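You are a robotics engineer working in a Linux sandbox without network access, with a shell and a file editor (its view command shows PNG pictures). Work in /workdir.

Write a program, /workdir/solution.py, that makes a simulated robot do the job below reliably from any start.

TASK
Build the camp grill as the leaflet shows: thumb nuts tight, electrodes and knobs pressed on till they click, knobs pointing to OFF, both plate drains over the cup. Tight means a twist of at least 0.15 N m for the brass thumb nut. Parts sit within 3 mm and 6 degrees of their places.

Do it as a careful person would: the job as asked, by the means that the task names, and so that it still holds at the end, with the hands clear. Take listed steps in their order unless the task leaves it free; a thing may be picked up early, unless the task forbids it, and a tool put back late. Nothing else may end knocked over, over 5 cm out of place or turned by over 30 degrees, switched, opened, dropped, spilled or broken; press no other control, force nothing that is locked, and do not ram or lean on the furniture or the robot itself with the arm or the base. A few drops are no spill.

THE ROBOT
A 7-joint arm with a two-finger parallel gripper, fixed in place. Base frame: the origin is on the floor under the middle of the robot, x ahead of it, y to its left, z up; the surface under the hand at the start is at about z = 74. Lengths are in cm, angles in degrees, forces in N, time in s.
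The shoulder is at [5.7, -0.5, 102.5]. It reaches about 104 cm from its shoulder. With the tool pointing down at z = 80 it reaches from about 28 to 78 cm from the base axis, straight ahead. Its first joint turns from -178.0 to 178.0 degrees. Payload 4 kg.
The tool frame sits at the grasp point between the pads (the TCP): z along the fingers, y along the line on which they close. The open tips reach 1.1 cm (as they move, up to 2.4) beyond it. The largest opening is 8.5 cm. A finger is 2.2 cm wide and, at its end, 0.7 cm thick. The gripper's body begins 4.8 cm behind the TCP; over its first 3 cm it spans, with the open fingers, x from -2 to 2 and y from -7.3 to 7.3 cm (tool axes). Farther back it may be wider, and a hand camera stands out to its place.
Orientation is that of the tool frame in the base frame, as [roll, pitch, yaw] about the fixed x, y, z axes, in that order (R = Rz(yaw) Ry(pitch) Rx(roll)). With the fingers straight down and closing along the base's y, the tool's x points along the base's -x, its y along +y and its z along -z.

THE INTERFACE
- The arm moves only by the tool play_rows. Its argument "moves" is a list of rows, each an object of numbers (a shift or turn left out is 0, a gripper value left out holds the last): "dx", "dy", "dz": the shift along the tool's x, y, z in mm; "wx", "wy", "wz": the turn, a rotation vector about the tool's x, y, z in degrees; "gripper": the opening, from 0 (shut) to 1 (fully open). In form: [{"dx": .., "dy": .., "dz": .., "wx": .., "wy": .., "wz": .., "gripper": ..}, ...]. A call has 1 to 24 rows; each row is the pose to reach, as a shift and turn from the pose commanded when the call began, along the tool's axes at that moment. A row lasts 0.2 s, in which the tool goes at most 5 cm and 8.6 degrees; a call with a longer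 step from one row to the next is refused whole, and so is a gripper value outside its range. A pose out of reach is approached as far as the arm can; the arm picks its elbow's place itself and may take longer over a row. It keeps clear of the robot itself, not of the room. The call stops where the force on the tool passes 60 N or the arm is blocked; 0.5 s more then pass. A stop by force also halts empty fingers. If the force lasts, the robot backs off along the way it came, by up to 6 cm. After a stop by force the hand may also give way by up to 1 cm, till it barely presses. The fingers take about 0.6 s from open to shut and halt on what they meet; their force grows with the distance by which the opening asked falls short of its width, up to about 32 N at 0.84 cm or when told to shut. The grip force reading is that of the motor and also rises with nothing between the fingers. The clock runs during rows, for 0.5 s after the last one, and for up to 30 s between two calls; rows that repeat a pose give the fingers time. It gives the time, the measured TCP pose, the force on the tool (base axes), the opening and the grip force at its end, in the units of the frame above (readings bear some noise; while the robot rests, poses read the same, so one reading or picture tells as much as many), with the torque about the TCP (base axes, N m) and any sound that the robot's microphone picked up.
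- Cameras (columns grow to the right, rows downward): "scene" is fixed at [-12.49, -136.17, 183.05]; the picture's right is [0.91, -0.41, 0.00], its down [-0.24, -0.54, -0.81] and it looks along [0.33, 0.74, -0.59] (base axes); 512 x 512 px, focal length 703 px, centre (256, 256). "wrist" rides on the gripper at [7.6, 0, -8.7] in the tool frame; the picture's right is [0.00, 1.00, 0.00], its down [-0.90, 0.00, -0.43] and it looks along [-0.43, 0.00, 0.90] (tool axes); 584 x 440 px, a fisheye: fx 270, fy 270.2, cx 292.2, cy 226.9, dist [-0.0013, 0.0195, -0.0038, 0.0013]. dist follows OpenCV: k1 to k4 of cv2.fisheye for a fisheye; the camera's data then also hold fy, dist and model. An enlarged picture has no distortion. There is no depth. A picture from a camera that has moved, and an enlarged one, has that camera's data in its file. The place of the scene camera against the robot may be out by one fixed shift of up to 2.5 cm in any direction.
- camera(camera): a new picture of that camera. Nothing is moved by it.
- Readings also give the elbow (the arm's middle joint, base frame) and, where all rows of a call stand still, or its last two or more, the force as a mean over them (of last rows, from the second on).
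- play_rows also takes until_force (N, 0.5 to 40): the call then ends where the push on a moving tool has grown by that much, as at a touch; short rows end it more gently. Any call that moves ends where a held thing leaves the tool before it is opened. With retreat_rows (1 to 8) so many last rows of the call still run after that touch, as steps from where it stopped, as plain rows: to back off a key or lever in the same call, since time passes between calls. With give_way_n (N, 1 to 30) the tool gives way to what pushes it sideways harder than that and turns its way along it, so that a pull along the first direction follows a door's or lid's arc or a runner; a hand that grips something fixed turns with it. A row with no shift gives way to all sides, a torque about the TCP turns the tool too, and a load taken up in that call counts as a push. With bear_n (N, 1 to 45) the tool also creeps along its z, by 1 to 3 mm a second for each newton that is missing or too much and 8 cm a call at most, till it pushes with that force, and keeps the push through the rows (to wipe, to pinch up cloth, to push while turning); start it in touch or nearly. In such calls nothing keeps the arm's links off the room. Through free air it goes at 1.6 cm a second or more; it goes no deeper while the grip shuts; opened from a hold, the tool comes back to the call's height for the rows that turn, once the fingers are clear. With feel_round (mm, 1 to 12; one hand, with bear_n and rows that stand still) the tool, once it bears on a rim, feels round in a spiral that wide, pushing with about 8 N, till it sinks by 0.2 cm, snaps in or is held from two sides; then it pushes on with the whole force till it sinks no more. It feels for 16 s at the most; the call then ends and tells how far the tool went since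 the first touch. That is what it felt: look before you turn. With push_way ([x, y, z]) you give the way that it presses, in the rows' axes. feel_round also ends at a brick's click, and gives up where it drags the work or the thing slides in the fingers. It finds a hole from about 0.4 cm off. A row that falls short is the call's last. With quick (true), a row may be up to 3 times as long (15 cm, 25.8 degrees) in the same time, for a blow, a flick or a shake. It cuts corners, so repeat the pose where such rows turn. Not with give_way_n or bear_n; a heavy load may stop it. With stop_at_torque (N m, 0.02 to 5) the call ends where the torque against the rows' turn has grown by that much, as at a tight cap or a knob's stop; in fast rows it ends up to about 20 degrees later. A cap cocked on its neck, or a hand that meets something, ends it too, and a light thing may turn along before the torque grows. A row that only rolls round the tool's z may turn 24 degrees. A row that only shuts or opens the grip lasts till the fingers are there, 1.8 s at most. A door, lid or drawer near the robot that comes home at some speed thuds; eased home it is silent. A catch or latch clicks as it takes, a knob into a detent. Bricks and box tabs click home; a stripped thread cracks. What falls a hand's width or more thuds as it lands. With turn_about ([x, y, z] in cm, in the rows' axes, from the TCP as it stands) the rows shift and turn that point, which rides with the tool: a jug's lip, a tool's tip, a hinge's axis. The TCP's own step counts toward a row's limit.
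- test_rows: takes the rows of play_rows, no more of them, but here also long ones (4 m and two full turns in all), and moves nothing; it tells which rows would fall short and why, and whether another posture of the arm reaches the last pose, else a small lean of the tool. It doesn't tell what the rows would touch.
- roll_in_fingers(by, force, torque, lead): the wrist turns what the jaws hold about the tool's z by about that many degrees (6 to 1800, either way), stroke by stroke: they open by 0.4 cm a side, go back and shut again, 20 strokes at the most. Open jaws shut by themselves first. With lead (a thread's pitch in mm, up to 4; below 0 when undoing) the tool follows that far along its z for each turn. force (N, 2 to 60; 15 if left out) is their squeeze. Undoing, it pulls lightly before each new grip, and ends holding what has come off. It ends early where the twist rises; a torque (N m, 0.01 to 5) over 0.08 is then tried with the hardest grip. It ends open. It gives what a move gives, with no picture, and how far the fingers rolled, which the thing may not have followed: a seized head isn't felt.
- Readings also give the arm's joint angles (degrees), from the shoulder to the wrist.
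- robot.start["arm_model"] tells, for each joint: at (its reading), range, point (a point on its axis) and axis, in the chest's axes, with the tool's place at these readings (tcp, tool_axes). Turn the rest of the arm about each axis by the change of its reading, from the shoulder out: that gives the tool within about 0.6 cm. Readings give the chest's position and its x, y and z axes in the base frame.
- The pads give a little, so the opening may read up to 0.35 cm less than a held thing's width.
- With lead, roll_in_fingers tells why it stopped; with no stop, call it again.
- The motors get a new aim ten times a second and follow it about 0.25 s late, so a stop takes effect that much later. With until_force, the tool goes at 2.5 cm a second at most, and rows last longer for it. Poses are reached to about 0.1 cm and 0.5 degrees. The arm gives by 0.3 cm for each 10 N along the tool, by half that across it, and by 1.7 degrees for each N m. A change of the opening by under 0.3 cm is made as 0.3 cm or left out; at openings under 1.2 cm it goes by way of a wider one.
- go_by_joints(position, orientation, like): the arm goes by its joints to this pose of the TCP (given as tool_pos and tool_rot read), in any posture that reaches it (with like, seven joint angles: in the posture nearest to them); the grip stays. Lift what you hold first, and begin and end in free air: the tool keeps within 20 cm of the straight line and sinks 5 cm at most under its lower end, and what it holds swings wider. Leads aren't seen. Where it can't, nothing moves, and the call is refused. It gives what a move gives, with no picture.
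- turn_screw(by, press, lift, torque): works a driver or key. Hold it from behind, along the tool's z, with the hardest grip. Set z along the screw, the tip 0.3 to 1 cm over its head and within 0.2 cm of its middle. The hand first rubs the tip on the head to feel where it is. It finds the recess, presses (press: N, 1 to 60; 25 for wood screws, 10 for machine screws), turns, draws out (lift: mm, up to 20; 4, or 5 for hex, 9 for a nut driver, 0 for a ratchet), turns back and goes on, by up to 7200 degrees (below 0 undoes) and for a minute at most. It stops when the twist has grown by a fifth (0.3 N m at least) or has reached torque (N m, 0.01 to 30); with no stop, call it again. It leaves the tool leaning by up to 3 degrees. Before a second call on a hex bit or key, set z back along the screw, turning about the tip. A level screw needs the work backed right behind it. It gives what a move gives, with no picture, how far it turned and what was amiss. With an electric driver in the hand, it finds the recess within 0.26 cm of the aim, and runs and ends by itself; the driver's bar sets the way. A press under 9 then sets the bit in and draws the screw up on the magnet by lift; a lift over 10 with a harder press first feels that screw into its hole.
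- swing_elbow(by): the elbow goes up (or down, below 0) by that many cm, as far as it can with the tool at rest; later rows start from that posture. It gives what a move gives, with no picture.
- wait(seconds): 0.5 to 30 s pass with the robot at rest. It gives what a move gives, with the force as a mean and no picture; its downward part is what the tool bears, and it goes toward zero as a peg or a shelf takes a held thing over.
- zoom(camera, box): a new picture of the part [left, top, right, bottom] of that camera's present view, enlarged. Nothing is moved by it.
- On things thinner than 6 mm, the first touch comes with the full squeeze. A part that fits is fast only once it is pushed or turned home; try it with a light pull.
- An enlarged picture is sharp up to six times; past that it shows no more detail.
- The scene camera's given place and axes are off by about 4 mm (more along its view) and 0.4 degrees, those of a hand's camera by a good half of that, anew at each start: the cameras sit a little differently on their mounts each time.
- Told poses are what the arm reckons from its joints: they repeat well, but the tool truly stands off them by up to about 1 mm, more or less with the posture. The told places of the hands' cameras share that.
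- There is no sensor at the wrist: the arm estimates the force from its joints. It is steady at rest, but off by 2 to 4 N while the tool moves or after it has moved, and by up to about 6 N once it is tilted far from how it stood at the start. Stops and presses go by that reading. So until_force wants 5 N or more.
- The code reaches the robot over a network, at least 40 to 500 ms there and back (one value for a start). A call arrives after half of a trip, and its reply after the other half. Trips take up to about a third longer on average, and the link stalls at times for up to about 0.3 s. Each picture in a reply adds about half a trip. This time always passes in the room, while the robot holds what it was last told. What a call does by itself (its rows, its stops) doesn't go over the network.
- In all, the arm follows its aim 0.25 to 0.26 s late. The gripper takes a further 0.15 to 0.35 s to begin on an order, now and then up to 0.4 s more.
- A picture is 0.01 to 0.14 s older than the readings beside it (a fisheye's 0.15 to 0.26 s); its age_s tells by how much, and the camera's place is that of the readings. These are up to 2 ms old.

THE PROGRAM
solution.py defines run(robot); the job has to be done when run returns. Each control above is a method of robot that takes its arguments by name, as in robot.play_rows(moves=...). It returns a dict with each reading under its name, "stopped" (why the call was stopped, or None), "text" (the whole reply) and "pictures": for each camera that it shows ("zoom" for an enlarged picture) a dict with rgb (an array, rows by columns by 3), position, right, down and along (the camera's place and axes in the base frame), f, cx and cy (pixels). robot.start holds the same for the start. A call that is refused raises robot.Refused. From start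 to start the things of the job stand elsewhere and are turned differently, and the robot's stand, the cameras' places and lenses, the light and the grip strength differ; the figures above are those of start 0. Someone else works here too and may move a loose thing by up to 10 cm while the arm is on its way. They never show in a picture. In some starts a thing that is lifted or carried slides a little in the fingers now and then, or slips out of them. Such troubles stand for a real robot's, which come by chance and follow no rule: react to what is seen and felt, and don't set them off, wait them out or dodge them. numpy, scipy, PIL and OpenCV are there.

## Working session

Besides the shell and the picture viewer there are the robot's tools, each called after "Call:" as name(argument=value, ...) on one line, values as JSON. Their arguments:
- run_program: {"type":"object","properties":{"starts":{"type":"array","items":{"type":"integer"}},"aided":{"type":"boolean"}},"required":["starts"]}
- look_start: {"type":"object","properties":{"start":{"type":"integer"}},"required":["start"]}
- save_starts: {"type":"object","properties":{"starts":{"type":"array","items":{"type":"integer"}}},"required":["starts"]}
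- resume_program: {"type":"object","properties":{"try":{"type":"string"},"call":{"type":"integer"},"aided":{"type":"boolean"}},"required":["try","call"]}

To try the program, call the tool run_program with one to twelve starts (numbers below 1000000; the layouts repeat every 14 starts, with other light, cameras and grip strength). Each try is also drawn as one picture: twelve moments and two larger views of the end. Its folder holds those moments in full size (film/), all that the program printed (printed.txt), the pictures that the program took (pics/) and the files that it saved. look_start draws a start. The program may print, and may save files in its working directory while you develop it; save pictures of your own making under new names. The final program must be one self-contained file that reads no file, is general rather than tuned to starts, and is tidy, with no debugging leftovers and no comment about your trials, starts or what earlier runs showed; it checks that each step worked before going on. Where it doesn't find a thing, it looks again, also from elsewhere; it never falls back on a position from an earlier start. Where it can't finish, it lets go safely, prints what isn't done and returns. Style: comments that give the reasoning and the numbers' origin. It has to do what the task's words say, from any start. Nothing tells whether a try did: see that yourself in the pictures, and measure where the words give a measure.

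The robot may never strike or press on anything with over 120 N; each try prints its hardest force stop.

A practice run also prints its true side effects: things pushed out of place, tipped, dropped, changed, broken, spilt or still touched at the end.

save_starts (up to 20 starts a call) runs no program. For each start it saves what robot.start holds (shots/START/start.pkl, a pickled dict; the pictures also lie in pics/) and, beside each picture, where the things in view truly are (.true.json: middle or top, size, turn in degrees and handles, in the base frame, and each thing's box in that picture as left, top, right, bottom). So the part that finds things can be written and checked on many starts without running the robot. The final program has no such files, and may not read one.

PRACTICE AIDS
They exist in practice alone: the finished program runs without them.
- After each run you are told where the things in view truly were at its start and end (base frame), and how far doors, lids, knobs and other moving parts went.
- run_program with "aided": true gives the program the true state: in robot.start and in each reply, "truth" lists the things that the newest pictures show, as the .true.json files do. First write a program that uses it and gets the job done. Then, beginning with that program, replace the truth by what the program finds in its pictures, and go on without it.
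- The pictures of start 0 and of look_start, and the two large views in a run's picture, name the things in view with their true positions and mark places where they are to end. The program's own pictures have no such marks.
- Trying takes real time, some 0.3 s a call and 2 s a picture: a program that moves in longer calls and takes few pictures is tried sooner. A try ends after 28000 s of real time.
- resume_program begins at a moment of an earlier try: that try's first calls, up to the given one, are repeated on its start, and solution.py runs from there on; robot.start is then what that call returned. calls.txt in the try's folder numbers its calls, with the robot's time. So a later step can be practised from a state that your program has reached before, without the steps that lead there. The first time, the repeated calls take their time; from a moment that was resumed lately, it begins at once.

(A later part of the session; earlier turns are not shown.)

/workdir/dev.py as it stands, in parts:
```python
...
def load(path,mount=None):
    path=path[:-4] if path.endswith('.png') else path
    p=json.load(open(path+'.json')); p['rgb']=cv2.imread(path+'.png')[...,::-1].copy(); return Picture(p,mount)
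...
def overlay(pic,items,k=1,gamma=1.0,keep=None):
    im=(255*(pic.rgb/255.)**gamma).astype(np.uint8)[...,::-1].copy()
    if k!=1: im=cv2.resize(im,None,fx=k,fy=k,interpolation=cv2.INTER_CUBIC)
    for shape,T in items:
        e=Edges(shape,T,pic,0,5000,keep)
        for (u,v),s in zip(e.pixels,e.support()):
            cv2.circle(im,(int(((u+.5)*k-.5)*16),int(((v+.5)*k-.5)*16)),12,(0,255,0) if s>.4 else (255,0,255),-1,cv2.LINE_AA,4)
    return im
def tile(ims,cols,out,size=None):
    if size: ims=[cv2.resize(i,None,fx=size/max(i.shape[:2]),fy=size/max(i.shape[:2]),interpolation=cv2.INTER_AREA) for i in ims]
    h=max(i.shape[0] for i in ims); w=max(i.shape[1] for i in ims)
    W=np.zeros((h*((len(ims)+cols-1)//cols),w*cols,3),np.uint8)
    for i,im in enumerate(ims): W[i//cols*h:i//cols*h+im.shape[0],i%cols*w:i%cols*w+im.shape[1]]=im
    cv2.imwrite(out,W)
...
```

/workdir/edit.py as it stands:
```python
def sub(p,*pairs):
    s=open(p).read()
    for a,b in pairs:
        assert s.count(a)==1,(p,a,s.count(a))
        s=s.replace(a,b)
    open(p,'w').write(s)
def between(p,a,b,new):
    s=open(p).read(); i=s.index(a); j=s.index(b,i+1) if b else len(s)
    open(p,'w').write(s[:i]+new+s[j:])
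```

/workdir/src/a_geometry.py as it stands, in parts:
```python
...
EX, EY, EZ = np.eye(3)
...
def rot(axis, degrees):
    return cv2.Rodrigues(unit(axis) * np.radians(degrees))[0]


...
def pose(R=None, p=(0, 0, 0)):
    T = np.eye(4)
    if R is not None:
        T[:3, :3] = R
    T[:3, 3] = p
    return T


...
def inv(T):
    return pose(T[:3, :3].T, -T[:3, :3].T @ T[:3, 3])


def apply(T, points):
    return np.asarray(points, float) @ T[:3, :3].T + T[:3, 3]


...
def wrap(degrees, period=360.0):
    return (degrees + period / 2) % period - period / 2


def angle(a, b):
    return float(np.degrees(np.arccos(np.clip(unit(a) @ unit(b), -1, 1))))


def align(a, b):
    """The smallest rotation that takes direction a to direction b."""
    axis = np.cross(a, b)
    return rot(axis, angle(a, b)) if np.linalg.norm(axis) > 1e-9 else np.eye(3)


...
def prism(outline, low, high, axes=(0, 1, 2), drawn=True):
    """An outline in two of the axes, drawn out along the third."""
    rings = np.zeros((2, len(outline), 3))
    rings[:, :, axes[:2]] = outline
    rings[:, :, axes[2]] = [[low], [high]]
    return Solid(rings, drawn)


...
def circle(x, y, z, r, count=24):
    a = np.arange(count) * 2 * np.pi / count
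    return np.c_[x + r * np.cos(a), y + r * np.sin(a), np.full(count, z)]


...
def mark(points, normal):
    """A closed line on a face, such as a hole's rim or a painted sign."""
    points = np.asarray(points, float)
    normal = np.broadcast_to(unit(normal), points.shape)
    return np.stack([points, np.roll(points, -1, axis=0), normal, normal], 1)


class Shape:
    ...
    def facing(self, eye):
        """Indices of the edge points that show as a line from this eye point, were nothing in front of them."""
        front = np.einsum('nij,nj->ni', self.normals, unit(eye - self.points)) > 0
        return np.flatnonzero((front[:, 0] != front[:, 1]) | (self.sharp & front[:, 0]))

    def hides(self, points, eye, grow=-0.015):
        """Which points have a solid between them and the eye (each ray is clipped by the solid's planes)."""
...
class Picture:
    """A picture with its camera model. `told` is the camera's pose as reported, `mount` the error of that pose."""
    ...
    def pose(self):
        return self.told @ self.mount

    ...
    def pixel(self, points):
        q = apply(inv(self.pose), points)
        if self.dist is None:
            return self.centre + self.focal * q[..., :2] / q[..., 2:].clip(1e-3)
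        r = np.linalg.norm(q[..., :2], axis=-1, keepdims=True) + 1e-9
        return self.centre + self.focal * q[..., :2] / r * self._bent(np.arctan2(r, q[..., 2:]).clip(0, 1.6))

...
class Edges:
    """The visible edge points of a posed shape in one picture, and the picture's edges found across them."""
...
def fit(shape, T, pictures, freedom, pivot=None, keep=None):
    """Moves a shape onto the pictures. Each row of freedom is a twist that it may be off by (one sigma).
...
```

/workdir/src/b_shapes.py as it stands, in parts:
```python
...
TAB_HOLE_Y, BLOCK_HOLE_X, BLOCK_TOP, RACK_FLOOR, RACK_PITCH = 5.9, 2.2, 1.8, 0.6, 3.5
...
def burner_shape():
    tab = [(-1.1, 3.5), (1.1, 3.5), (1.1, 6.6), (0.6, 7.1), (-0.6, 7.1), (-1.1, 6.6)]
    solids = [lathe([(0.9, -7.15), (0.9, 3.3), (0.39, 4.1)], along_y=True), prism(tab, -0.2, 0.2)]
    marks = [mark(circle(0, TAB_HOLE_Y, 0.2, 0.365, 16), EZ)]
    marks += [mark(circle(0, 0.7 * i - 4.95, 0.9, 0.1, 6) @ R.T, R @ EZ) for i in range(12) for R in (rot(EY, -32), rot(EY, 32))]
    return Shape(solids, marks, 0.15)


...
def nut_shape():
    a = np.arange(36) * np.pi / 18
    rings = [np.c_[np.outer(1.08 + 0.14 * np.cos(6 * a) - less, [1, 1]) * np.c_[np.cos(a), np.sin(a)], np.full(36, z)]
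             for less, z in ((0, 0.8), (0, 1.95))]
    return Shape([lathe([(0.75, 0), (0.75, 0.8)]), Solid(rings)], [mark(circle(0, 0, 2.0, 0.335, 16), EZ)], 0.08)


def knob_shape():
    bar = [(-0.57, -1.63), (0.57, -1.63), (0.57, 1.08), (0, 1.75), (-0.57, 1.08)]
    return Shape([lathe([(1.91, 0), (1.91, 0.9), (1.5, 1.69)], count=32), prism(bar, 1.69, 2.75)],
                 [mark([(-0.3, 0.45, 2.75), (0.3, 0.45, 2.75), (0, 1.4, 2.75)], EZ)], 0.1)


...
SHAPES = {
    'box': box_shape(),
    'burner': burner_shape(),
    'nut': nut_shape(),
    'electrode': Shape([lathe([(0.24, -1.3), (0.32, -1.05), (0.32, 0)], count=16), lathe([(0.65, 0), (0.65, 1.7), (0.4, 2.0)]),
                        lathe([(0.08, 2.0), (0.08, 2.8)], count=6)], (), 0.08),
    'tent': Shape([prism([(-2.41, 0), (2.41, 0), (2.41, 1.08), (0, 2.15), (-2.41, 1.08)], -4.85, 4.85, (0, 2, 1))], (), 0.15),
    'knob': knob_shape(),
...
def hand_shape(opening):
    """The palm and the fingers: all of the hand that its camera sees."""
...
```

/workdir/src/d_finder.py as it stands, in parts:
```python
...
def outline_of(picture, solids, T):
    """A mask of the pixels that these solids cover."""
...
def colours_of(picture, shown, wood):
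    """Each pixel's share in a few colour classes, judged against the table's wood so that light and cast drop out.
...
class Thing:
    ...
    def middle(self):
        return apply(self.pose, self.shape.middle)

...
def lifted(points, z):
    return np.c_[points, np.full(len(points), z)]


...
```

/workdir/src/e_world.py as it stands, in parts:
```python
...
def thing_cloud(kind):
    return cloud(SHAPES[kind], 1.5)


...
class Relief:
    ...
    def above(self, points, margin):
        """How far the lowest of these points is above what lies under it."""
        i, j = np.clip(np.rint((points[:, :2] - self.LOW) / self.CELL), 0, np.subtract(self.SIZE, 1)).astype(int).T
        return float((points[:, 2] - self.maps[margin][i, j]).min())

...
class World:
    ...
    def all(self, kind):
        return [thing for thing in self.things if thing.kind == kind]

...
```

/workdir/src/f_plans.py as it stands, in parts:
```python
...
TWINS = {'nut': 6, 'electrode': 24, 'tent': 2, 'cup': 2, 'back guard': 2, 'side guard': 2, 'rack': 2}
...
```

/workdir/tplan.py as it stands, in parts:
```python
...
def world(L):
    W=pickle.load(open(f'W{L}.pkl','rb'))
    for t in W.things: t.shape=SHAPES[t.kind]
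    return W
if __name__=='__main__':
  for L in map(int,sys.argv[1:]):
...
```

View /workdir/runs/028_start19/film.png

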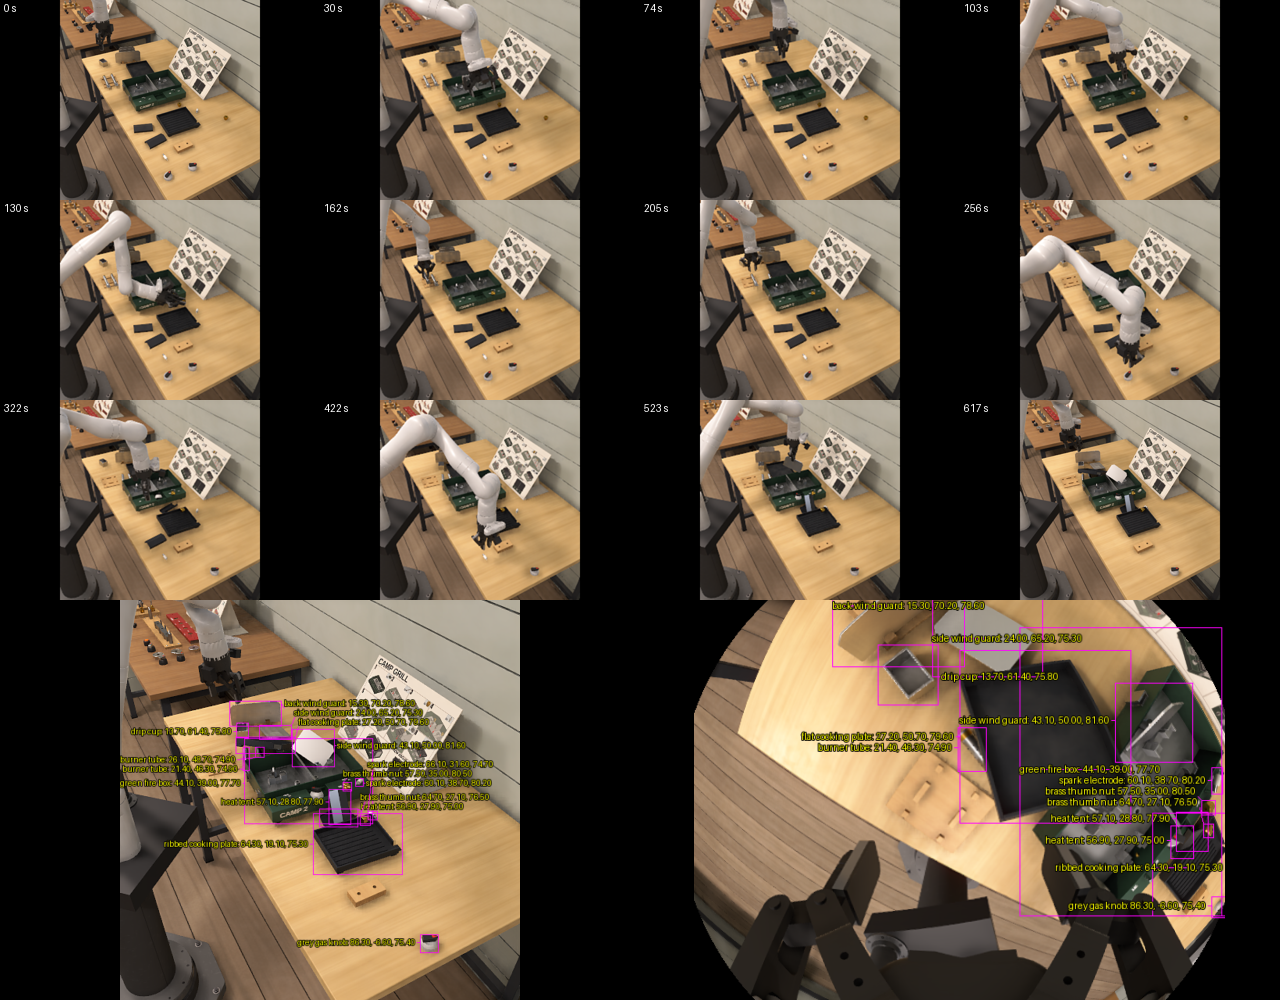

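```bash
cd /workdir; cat > drops.py <<'E'
from dev import *
def unpack(d,hw=8.5):
    p=Picture.__new__(Picture); p.rgb=cv2.imdecode(d['jpg'],cv2.IMREAD_COLOR); p.told=d['told']; p.mount=d['mount']; p.focal=d['focal']; p.centre=d['centre']; p.dist=None; p._slopes=None
    p.blockers=[(hand_shape(hw),d['hand'],0.08)]; return p
def drops(pat='028_*'):
    out=[]
    for f in sorted(glob.glob(f'/workdir/runs/{pat}/d[0-9][0-9].pkl')):
        d=pickle.load(open(f,'rb')); d['name']=f.split('start')[1][:2]+'_'+f[-6:-4]; out.append(d)
    return out
if __name__=='__main__':
    D=[d for d in drops() if 'close' in d]
    for k in range(2):
        ims=[]
        for d in D[k*24:(k+1)*24]:
            p=unpack(d['close'][1]); im=overlay(p,[],gamma=.7); cv2.putText(im,d['name']+' '+d['kind'],(5,30),0,1,(0,255,255),2); ims.append(im)
        tile(ims,6,f'pics/dr{k}.jpg',300)
    print(len(D), p.rgb.shape)
E
python3 drops.py
```

```text
42 (584, 584, 3)
```

View /workdir/pics/dr0.jpg

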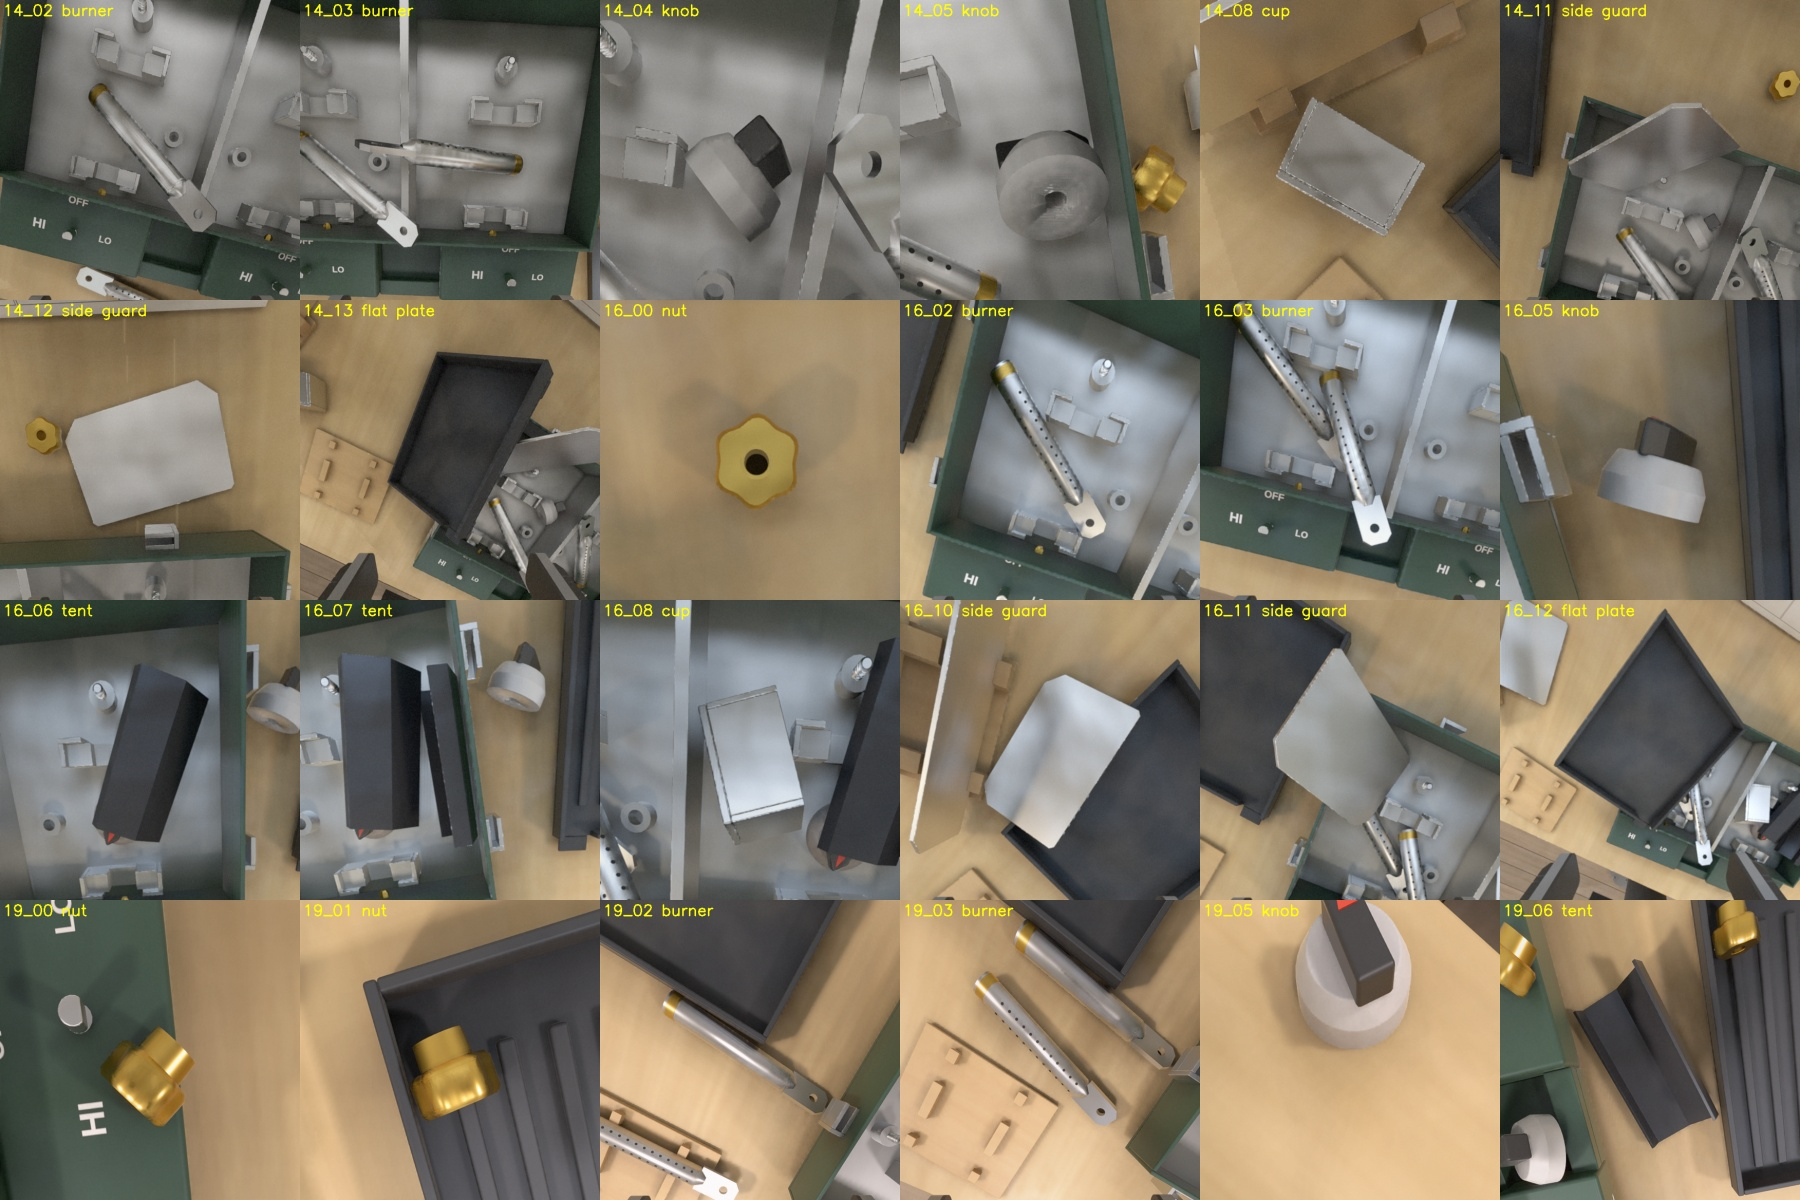

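View /workdir/pics/dr1.jpg

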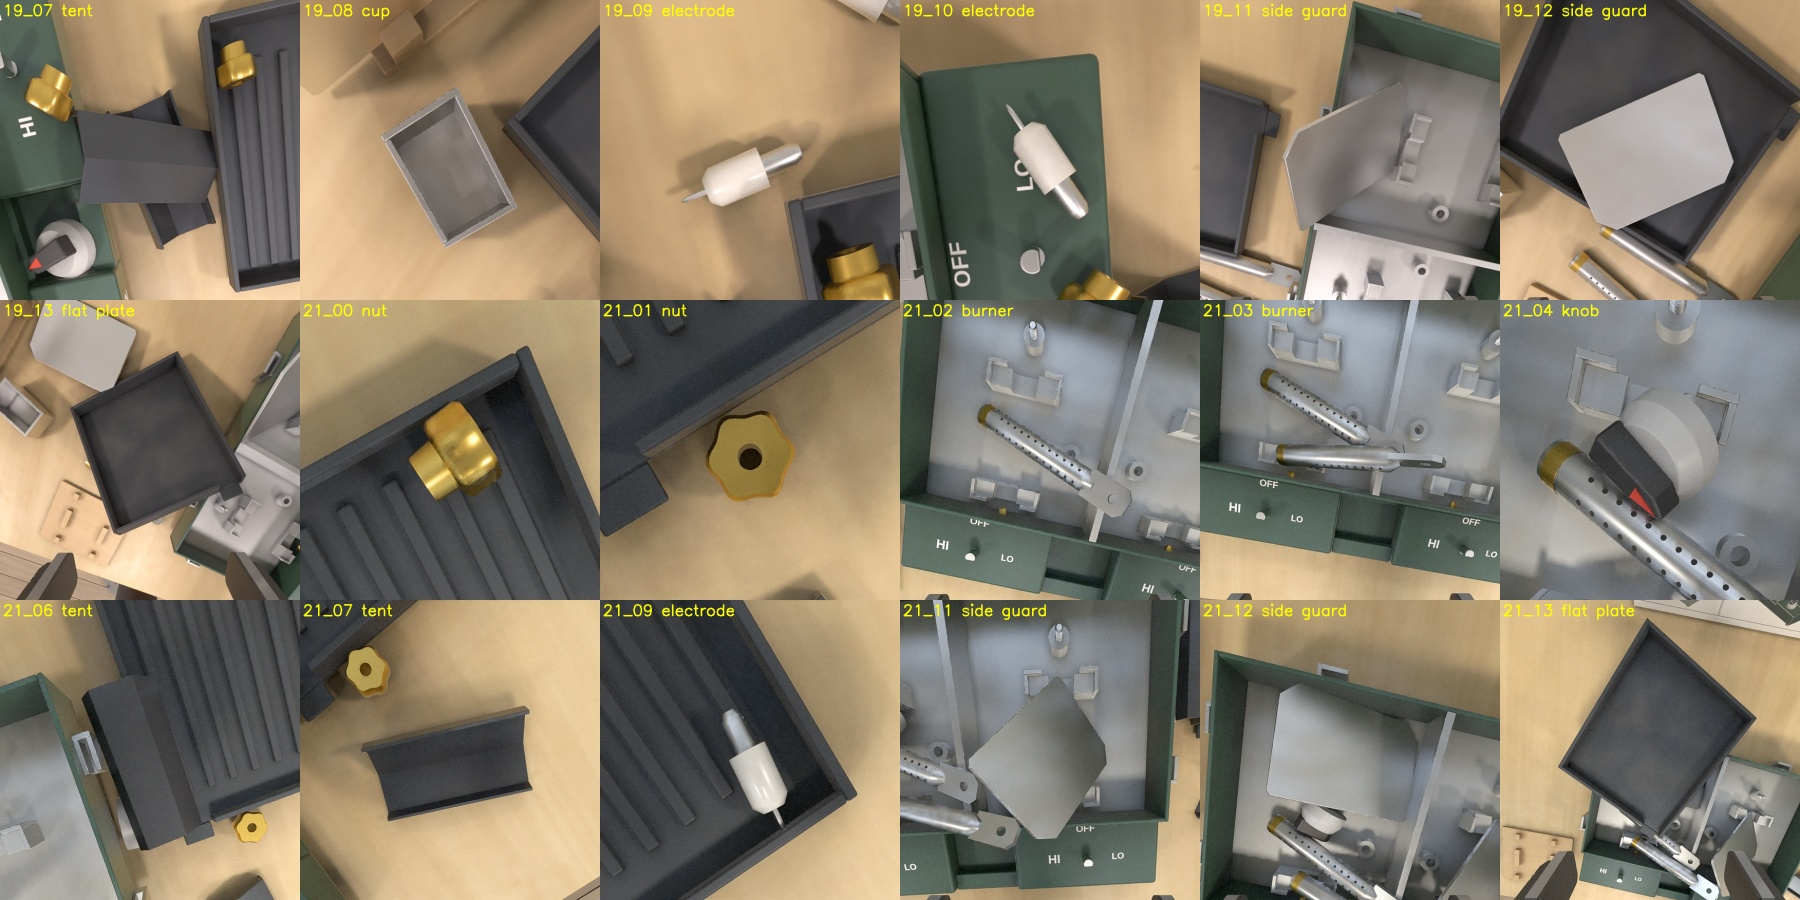

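```bash
cd /workdir
cat > t.py <<'E'
from drops import *
D={d['name']:d for d in drops()}
ims=[]
for n,i in (('21_07',0),('21_07',2),('19_06',0),('14_05',1),('16_05',0),('21_00',1)):
    ims.append(overlay(unpack(D[n]['close'][i]),[],gamma=.6))
tile(ims,3,'pics/t.jpg',584)
for n in ('21_07','19_06','14_05','16_05','21_00','19_00','16_00','14_04','19_09'):
    d=D[n]; print(n,[ (t['centre'],t['size'],t['yaw'],t['tilt']) for t in d['truth'] if np.allclose(t['centre'],d['true'])])
E
python3 t.py
```

```text
21_07 [([39.7, -24.1, 75.0], [4.8, 9.7, 2.2], -23.0, 157)]
19_06 [([56.8, 27.8, 75.0], [4.8, 9.7, 2.2], 148.0, 157)]
14_05 [([44.1, -8.3, 77.5], [3.8, 3.8, 2.8], -2.0, 135)]
16_05 [([56.0, -9.8, 75.8], [3.8, 3.8, 2.8], 64.0, 89)]
21_00 [([63.9, -30.0, 76.6], [2.4, 2.1, 2.0], -172.0, 90)]
19_00 [([57.4, 35.0, 80.5], [2.4, 2.1, 2.0], 82.0, 90)]
16_00 [([66.2, -6.9, 75.0], [2.4, 2.1, 2.0], -9.0, 0)]
14_04 [([47.4, 7.4, 77.9], [3.8, 3.8, 2.8], -132.0, 90)]
19_09 [([66.1, 31.6, 74.7], [1.3, 1.3, 3.3], -130.0, 90)]
```

View /workdir/pics/t.jpg

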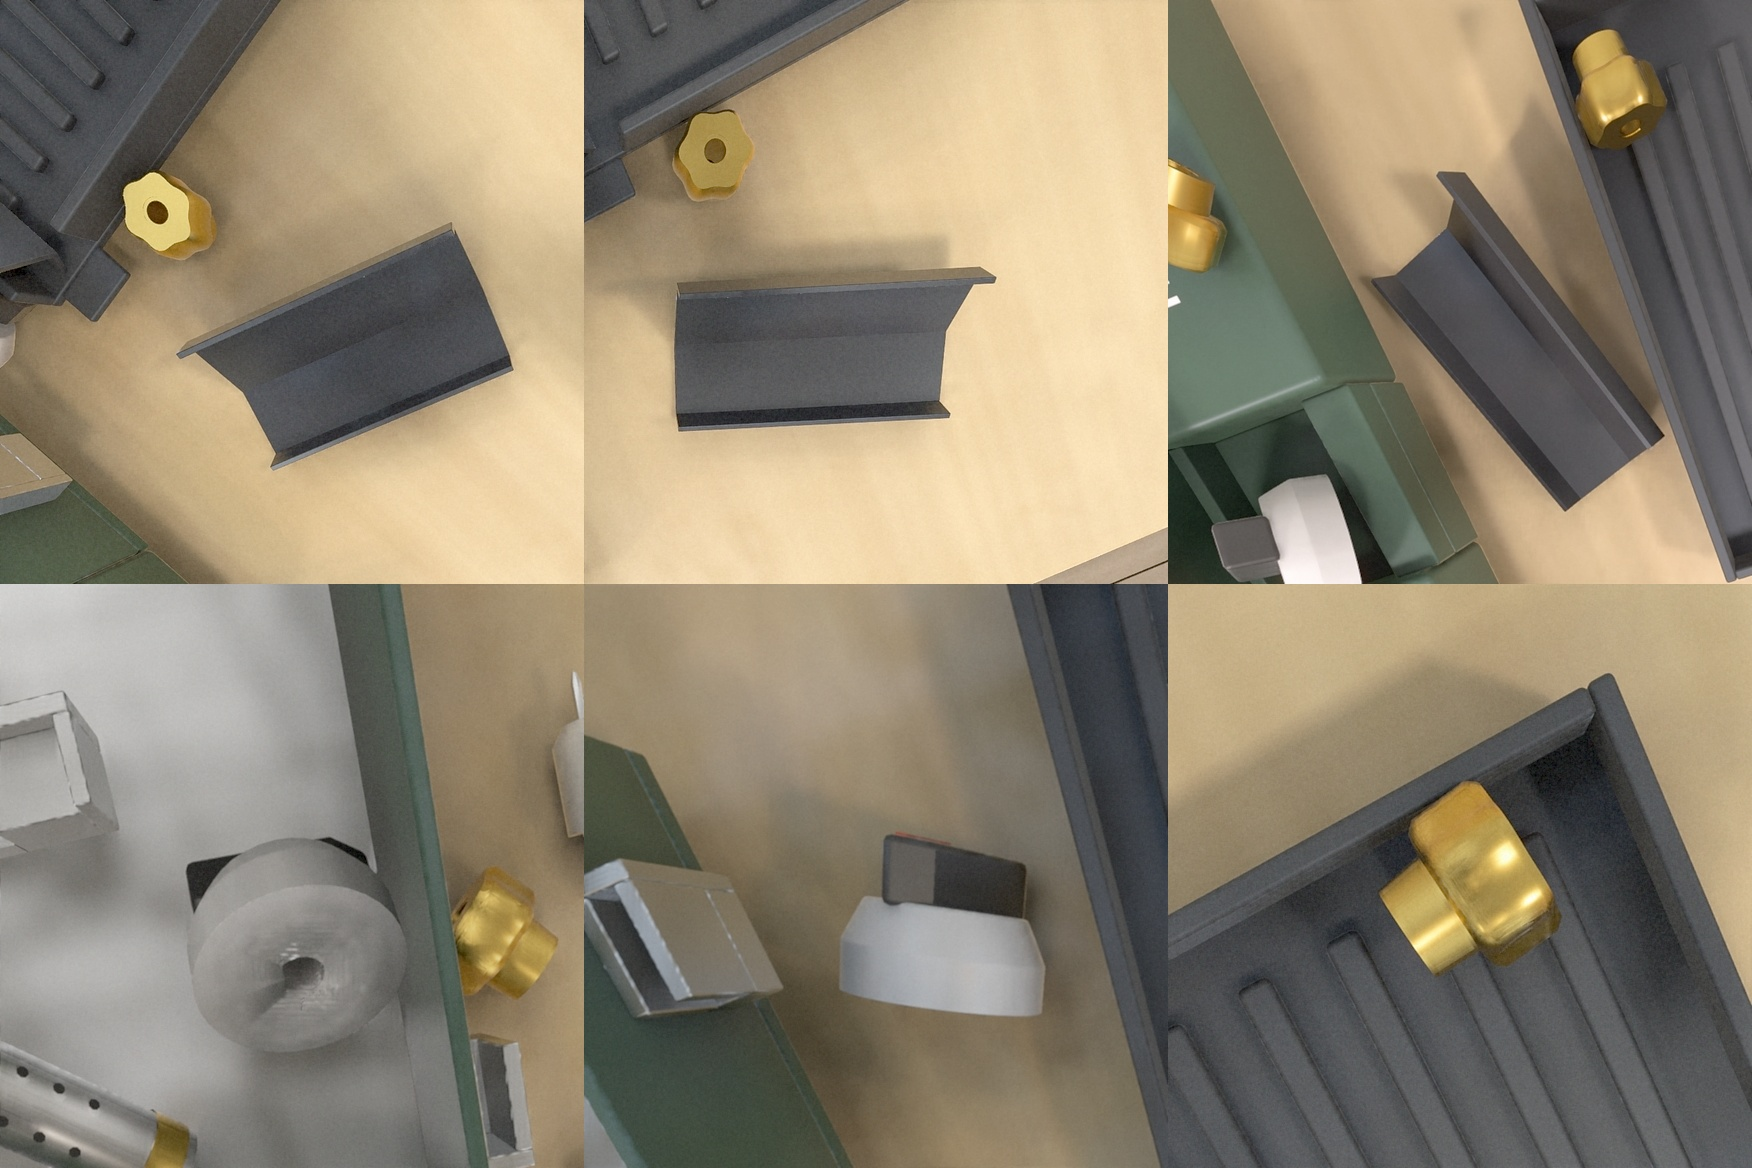

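```bash
cd /workdir; cat > t.py <<'E'
from edit import *
sub('src/b_shapes.py',
("""    marks = [mark(circle(0, TAB_HOLE_Y, 0.2, 0.365, 16), EZ)]
""","""    marks = [mark(circle(0, TAB_HOLE_Y, s * 0.2, 0.365, 16), s * EZ) for s in (-1, 1)]
"""),
("""[mark(circle(0, 0, 2.0, 0.335, 16), EZ)], 0.08)""","""[mark(circle(0, 0, 1 + s, 0.335, 16), s * EZ) for s in (-1, 1)], 0.08)"""),
("""(0, 1.4, 2.75)], EZ)], 0.1)
""","""(0, 1.4, 2.75)], EZ), mark(circle(0, 0, 0, 0.38, 16), -EZ)], 0.1)


def tent_shape():
    skirt, roof = [(2.41, 0), (2.41, 1.08), (2.21, 0.95), (2.21, 0)], [(2.41, 1.08), (0, 2.15), (0, 1.93), (2.21, 0.95)]
    return Shape([prism(np.multiply(outline, (s, 1)), -4.85, 4.85, (0, 2, 1)) for outline in (skirt, roof) for s in (-1, 1)], (), 0.15)
"""),
("""Shape([prism([(-2.41, 0), (2.41, 0), (2.41, 1.08), (0, 2.15), (-2.41, 1.08)], -4.85, 4.85, (0, 2, 1))], (), 0.15)""","tent_shape()"))
E
PYTHONPATH=. python3 t.py
cat > src/f_search.py <<'E'


# ---------------------------------------------------------------- finding a fallen part, however it lies

def sphere(count):
    """Evenly spread directions, a golden angle apart."""
    z, turn = 1 - (2 * np.arange(count) + 1) / count, 2.39996 * np.arange(count)
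    return np.c_[np.sqrt(1 - z * z) * np.cos(turn), np.sqrt(1 - z * z) * np.sin(turn), z]


ASPECTS, SLANTS, SAMPLES = sphere(300), 12, 48


@functools.lru_cache(16)
def aspects(kind):
    """For each of the ASPECTS: some points on the edges that show from there, their tangents, and the edges' whole length."""
    shape, samples, lengths = SHAPES[kind], [], []
    for direction in ASPECTS:
        eye = shape.middle + direction * (14 + shape.radius)
        index = shape.facing(eye)
        index = index[~shape.hides(shape.points[index], eye)]
        length = np.cumsum(shape.weights[index] * np.linalg.norm(np.cross(shape.tangents[index], direction), axis=1))
        samples.append(index[np.searchsorted(length, (np.arange(SAMPLES) + 0.5) / SAMPLES * length[-1])])
        lengths.append(length[-1])
    return (shape.points - shape.middle).astype(np.float32)[samples], shape.tangents.astype(np.float32)[samples], lengths / np.mean(lengths)


class Traces:
    """The edges of an enlarged picture that no known thing explains, with the distance to the nearest one of each slant."""

    def __init__(self, picture, world, kind):
        self.picture = picture
        gx, gy = picture.slopes
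        colours = colours_of(picture, np.ones(gx.shape[:2], bool), world.wood)
        near = cv2.dilate(cv2.blur(colours['brass' if kind == 'nut' else 'neutral'], (3, 3)), np.ones((7, 7)))
        weight = 20 * (near + (0 if kind == 'nut' else 0.4 * (1 - near)))[..., None]
        found = cv2.Canny((gx * weight).astype(np.int16), (gy * weight).astype(np.int16), 20 * 1.6, 20 * 3.2, L2gradient=True) > 0
        slant = SLANTS * (0.5 + np.arctan2(2 * (gx * gy).sum(2), (gx * gx - gy * gy).sum(2)) / (2 * np.pi))
        table = cv2.fillConvexPoly(np.zeros(found.shape, np.uint8), cv2.convexHull(self.pixels(world.table_points)), 1)
        found &= table > 0
        for shape, T, _ in picture.blockers[:1] + [(thing.shape, thing.pose, 0) for thing in world.all('leaflet')]:
            ahead = [s for s in shape.solids if apply(inv(picture.pose) @ T, s.corners)[:, 2].min() > 0.5]
            found &= cv2.dilate(outline_of(picture, ahead, T), np.ones((11, 11))) == 0
        known = np.zeros((SLANTS, *found.shape), np.uint8)
        for thing in world.things:
            picture.blockers[1:] = [(other.shape, other.pose, -0.02) for other in world.things if other is not thing]
            edges = Edges(thing.shape, thing.pose, picture, 0, 9999)
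            along = edges.across[:, ::-1] * (-1, 1)
            ends = np.rint(edges.pixels[:, None] + 0.2 * edges.scale * np.stack([along, -along], 1)).astype(np.int32)
            slants = SLANTS * np.arctan2(along[:, 1], along[:, 0]) / np.pi
            for k in range(SLANTS):
                cv2.polylines(known[k], ends[np.abs(wrap(slants - k, SLANTS)) < 2], False, 1, int(3 + 0.2 * edges.scale))
        picture.blockers[1:] = [(other.shape, other.pose, 0.03) for other in world.things]
        self.found = found & (np.take_along_axis(known, np.rint(slant).astype(int)[None] % SLANTS, 0)[0] == 0)
        self.distance = np.array([cv2.distanceTransform((~self.found | (np.abs(wrap(slant - k, SLANTS)) > 1.3)).astype(np.uint8), cv2.DIST_L2, 3)
                                  for k in range(SLANTS)])
        self.distance[:, [0, -1]] = self.distance[:, :, [0, -1]] = 999

    def pixels(self, points):
        ahead = apply(inv(self.picture.pose), points)[:, 2] > 1
        return self.picture.pixel(points[ahead]).clip(-3000, 3000).astype(np.int32)

    def scale(self, point):
        return self.picture.focal[0] / max(3.0, apply(inv(self.picture.pose), point)[2])

    def outlines(self, kind, turns, middles):
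        """For many poses at once: pixels on the part's edges, the slants of those, and how much edge there is."""
        points, tangents, lengths = aspects(kind)
        axes = self.picture.pose[:3, :3]
        aspect = (((self.picture.eye - middles)[..., None, :] @ turns)[:, 0] @ ASPECTS.T).argmax(1)
        to_camera = (turns.transpose(0, 2, 1) @ axes).astype(np.float32)
        q = points[aspect] @ to_camera + ((middles - self.picture.eye) @ axes).astype(np.float32)[..., None, :]
        t = tangents[aspect] @ to_camera
        depth = q[..., 2].clip(1)
        u, v = q[..., 0] / depth, q[..., 1] / depth
        slants = np.rint(SLANTS / np.pi * np.arctan2(t[..., 1] - v * t[..., 2], t[..., 0] - u * t[..., 2])).astype(int) % SLANTS
        (fx, fy), (cx, cy) = self.picture.focal.tolist(), self.picture.centre.tolist()
        return slants, cy + fy * v, cx + fx * u, lengths[aspect]

    def match(self, kind, turns, middles, blur):
        slants, rows, columns, lengths = self.outlines(kind, turns, middles)
        height, width = self.found.shape
        distance = self.distance[slants, (rows + 0.5).clip(0, height - 1).astype(int), (columns + 0.5).clip(0, width - 1).astype(int)]
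        return (np.maximum(0, 1 - distance / (1.5 + blur * self.scale(middles[0]))).mean(1) - CHANCE) * lengths

    def match_round(self, kind, turns, anchor, shifts, step):
        """The same for each turn at each of some shifts from an anchor; these are small enough to only slide the outline about."""
        cell = step * self.scale(anchor)
        moves = np.rint((self.picture.pixel(anchor + shifts) - self.picture.pixel(anchor)) / cell).astype(int)
        half = np.abs(moves).max()
        taken = [np.arange(0, size - 0.5, cell).round().astype(int) for size in self.found.shape]
        maps = (5.4 * (1 - self.distance[:, taken[0]][:, :, taken[1]] / (1.5 + 1.3 * cell))).clip(0).astype(np.uint8)
        windows = np.lib.stride_tricks.sliding_window_view(np.pad(maps, [(0, 0)] + [(2 * half + 1,) * 2] * 2), (2 * half + 1,) * 2, (1, 2))
        slants, *places, lengths = self.outlines(kind, turns, anchor)
        rows, columns = ((place / cell + half + 1.5).clip(0, size - 1).astype(int) for place, size in zip(places, windows.shape[1:]))
        total = windows[slants, rows, columns].sum(1, dtype=np.uint8)[:, moves[:, 1] + half, moves[:, 0] + half]
        return (total / np.float32(5 * SAMPLES) - CHANCE) * lengths[:, None].astype(np.float32)


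CHANCE = 0.25


def anchors(traces, relief, radius, spacing, middle, span, most):
    """Points of a lattice, on or just over the relief, round which all the pictures show unexplained edges."""
    steps = spacing * np.arange(-int(span / spacing + 0.5), int(span / spacing + 0.5) + 1)
    points = np.array([(middle[0] + x, middle[1] + y, relief.level + z) for x in steps for y in steps
                       for z in np.arange(0.3 + 0.35 * spacing, 12, 0.7 * spacing)])
    reach = circle(0, 0, 0, radius + 0.35 * spacing, 12)
    points = points[[relief.above(point + np.r_[reach, reach / 2, 0 * reach[:1]], 1.6) < min(radius, 4) + 0.35 * spacing for point in points]]
    amounts = []
    for trace in traces:
        total, scales = cv2.integral(trace.found.astype(np.uint8)), np.array([trace.scale(point) for point in points])
        (x0, y0), (x1, y1) = ((trace.picture.pixel(points) + s * scales[:, None] * (radius + 0.3 * spacing)).clip(0, trace.found.shape[::-1]).astype(int).T
                              for s in (-1, 1))
        amounts.append((total[y1, x1] - total[y0, x1] - total[y1, x0] + total[y0, x0]) / scales / radius)
    amount = np.sqrt(np.minimum(amounts, 12)).mean(0)
    order = np.argsort(-amount)[:most]
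    return points[order[amount[order] > 1.0]]


def distinct(scores, turns, middles, shape, apart, most):
    """The best few of many poses that differ from each other."""
    spots = middles[:, None] + np.abs(turns[:, :, 1:].transpose(0, 2, 1)) * 0 + turns[:, :, 1:].transpose(0, 2, 1) * shape.radius * [[0.4], [0.7]]
    free, chosen = np.ones(len(scores), bool), []
    while free.any() and len(chosen) < most:
        chosen.append(np.flatnonzero(free)[scores[free].argmax()])
        free &= np.linalg.norm(spots - spots[chosen[-1]], axis=2).max(1) > apart
    return turns[chosen], middles[chosen]


def search(kind, pictures, world, middle, span):
    """Poses of a part within `span` of a point, as (share of its edges shown, pose), the best first.

    Every turn is tried on a coarse lattice; the best are then jiggled uphill with ever less blur, and fitted.
    """
    shape, relief, rng = SHAPES[kind], world.relief(), np.random.default_rng(0)
    traces = [Traces(picture, world, kind) for picture in pictures]
    step = min(0.14 * shape.radius, 1.0)
    spacing = min(11 * step, 7)
    shifts = step * np.array(list(itertools.product(*(np.arange(-int(half / step + 0.5), int(half / step + 0.5) + 1)
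                                                      for half in (spacing / 2, spacing / 2, 0.35 * spacing)))))
    turns = np.array([align(EZ, up) @ rot(EZ, spin) for up in sphere(170) for spin in np.arange(0, 360 / TWINS.get(kind, 1), 15)])
    tried = []
    for anchor in anchors(traces, relief, shape.radius, spacing, middle, span, 60):
        scores = sum(trace.match_round(kind, turns, anchor, shifts, step) for trace in traces)
        best = np.argsort(-scores.max(1))[:150]
        tried.append((scores[best].max(1), turns[best], anchor + shifts[scores[best].argmax(1)]))
    STAT['anchors']=len(tried)
    if not tried:
        return []
    scores, turns, middles = (np.concatenate(x) for x in zip(*tried))
    for size, count in ((1, 300), (0.6, 150), (0.35, 60), (0.2, 30), (0.1, 15)):
        turns, middles = distinct(scores, turns, middles, shape, 1.5 * step, count)
        for _ in range(4):
            jiggle = rng.normal(size=(len(turns), 20, 6)) * rng.uniform(0.2, 1, (len(turns), 20, 1)) * size * (np.arange(20) > 0)[:, None]
            new_turns = Rotation.from_rotvec(9 * jiggle[..., 3:].reshape(-1, 3), degrees=True).as_matrix() @ np.repeat(turns, 20, 0)
            new_middles = (middles[:, None] + 0.6 * step * jiggle[..., :3]).reshape(-1, 3)
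            scores = sum(trace.match(kind, new_turns, new_middles, 1.3 * step * size) for trace in traces)
            best = scores.reshape(-1, 20).argmax(1) + 20 * np.arange(len(turns))
            scores, turns, middles = scores[best], new_turns[best], new_middles[best]
    found = []
    for R, place in zip(*distinct(scores, turns, middles, shape, 2 * step, 6)):
        T, shown = fit(shape, pose(R, place - R @ shape.middle), pictures, np.diag([0.3 * step] * 3 + [3] * 3))
        own = sum(trace.match(kind, T[None, :3, :3], apply(T, shape.middle)[None], 0.1 * step)[0] for trace in traces) / len(traces)
        found.append((own, shown, relief.above(apply(T, thing_cloud(kind)), 0.0), T))
    STAT['traces']=traces
    return sorted(found, key=lambda x: -x[0])
STAT={}
E
cat > tsearch.py <<'E'
from drops import *
import time
def world_of(d,fixed):
    w=World.__new__(World); w.level=d['level']; w.wood=d['wood']; w.table=d['table']; w.things=[Thing(k,T) for k,T in d['things']]; w.box=w.things[0]
    a,b,c,e=w.table; w.table_points=lifted(np.array([a+(b-a)*u+(e-a)*v for u in np.linspace(0,1,60) for v in np.linspace(0,1,60)]),w.level)
    for t in w.things:
        for k,m,T in fixed:
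            if k==t.kind and np.linalg.norm(t.middle-m)<0.05: t.pose=T
    return w
FIX=pickle.load(open('fixed.pkl','rb')) if os.path.exists('fixed.pkl') else {}
if __name__=='__main__':
    mode=sys.argv[1]; names=sys.argv[2:]; ims=[]
    for d in drops():
        if 'close' not in d or (names and not any(n in d['name']+d['kind'] for n in names)): continue
        w=world_of(d,list(FIX.values())); pics=[unpack(p) for p in d[mode]]; t0=time.time(); kind=d['kind']
        f=search(kind,pics,w,d['spot'] if mode=='wide' else d['true']+[.4,-.3,0],15 if mode=='wide' else 1.5)
        tr=[t for t in d['truth'] if np.allclose(t['centre'],d['true'])][0]
        print(d['name'],kind[:6].ljust(6),'t%3d'%(time.time()-t0),'a',STAT['anchors'],'tilt',tr['tilt'],'|',' | '.join('%.2f %.2f g%.1f d%.1f t%.0f'%(o,s,g,np.linalg.norm(apply(T,SHAPES[kind].middle)-d['true']),angle(T[:3,2],EZ)) for o,s,g,T in f[:3]),flush=True)
        im=overlay(pics[1],[(SHAPES[kind],f[0][3])] if f else [],gamma=.7)
        if f:
            im[STAT['traces'][1].found]//=2; im[STAT['traces'][1].found,2]=255
            if mode=='close' and np.linalg.norm(apply(f[0][3],SHAPES[kind].middle)-d['true'])<.4: 
                FIX[d['name']]=(kind,d['true'],f[0][3])
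        cv2.putText(im,d['name'],(5,30),0,1,(0,255,255),2); ims.append(im)
    if mode=='close': pickle.dump(FIX,open('fixed.pkl','wb'))
    tile(ims,min(len(ims),3 if len(ims)<7 else 6),f'pics/s_{"_".join(names)}.jpg',584 if len(ims)<7 else 300)
E
export OMP_NUM_THREADS=1; timeout 550 python3 tsearch.py close 14_ 
```

```text
14_02 burner t  2 a 2 tilt 153 | 0.46 0.63 g-0.1 d0.1 t154 | 0.43 0.49 g-0.1 d0.1 t29 | 0.38 0.49 g-0.0 d0.1 t24
14_03 burner t  2 a 2 tilt 80 | 0.42 0.53 g-0.0 d0.1 t99 | 0.41 0.54 g-0.1 d0.1 t81 | 0.29 0.38 g-1.8 d2.2 t88
14_04 knob   t  3 a 5 tilt 90 | 0.24 0.52 g-0.2 d0.2 t89 | 0.17 0.46 g-0.2 d0.2 t89 | 0.11 0.39 g-0.2 d0.2 t90
14_05 knob   t  3 a 5 tilt 135 | 0.24 0.55 g-3.9 d0.1 t135 | 0.19 0.45 g-4.0 d0.1 t135 | 0.19 0.47 g-4.0 d0.1 t135
14_08 cup    t  2 a 3 tilt 90 | 0.30 0.49 g0.0 d0.4 t89 | 0.29 0.59 g-0.0 d0.2 t90 | 0.12 0.38 g-0.4 d0.2 t168
14_11 side g t  2 a 2 tilt 41 | 0.41 0.59 g-0.4 d0.2 t41 | 0.32 0.48 g-0.9 d0.2 t139 | 0.32 0.48 g0.5 d0.2 t139
14_12 side g t  1 a 2 tilt 90 | 0.61 0.90 g-0.0 d0.2 t91 | 0.40 0.73 g-0.1 d0.1 t89 | 0.36 0.61 g-0.5 d0.2 t78
14_13 flat p t  3 a 2 tilt 44 | 0.34 0.51 g-0.1 d0.2 t44 | 0.31 0.48 g-0.1 d1.3 t44 | 0.19 0.46 g-0.9 d0.2 t142
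```

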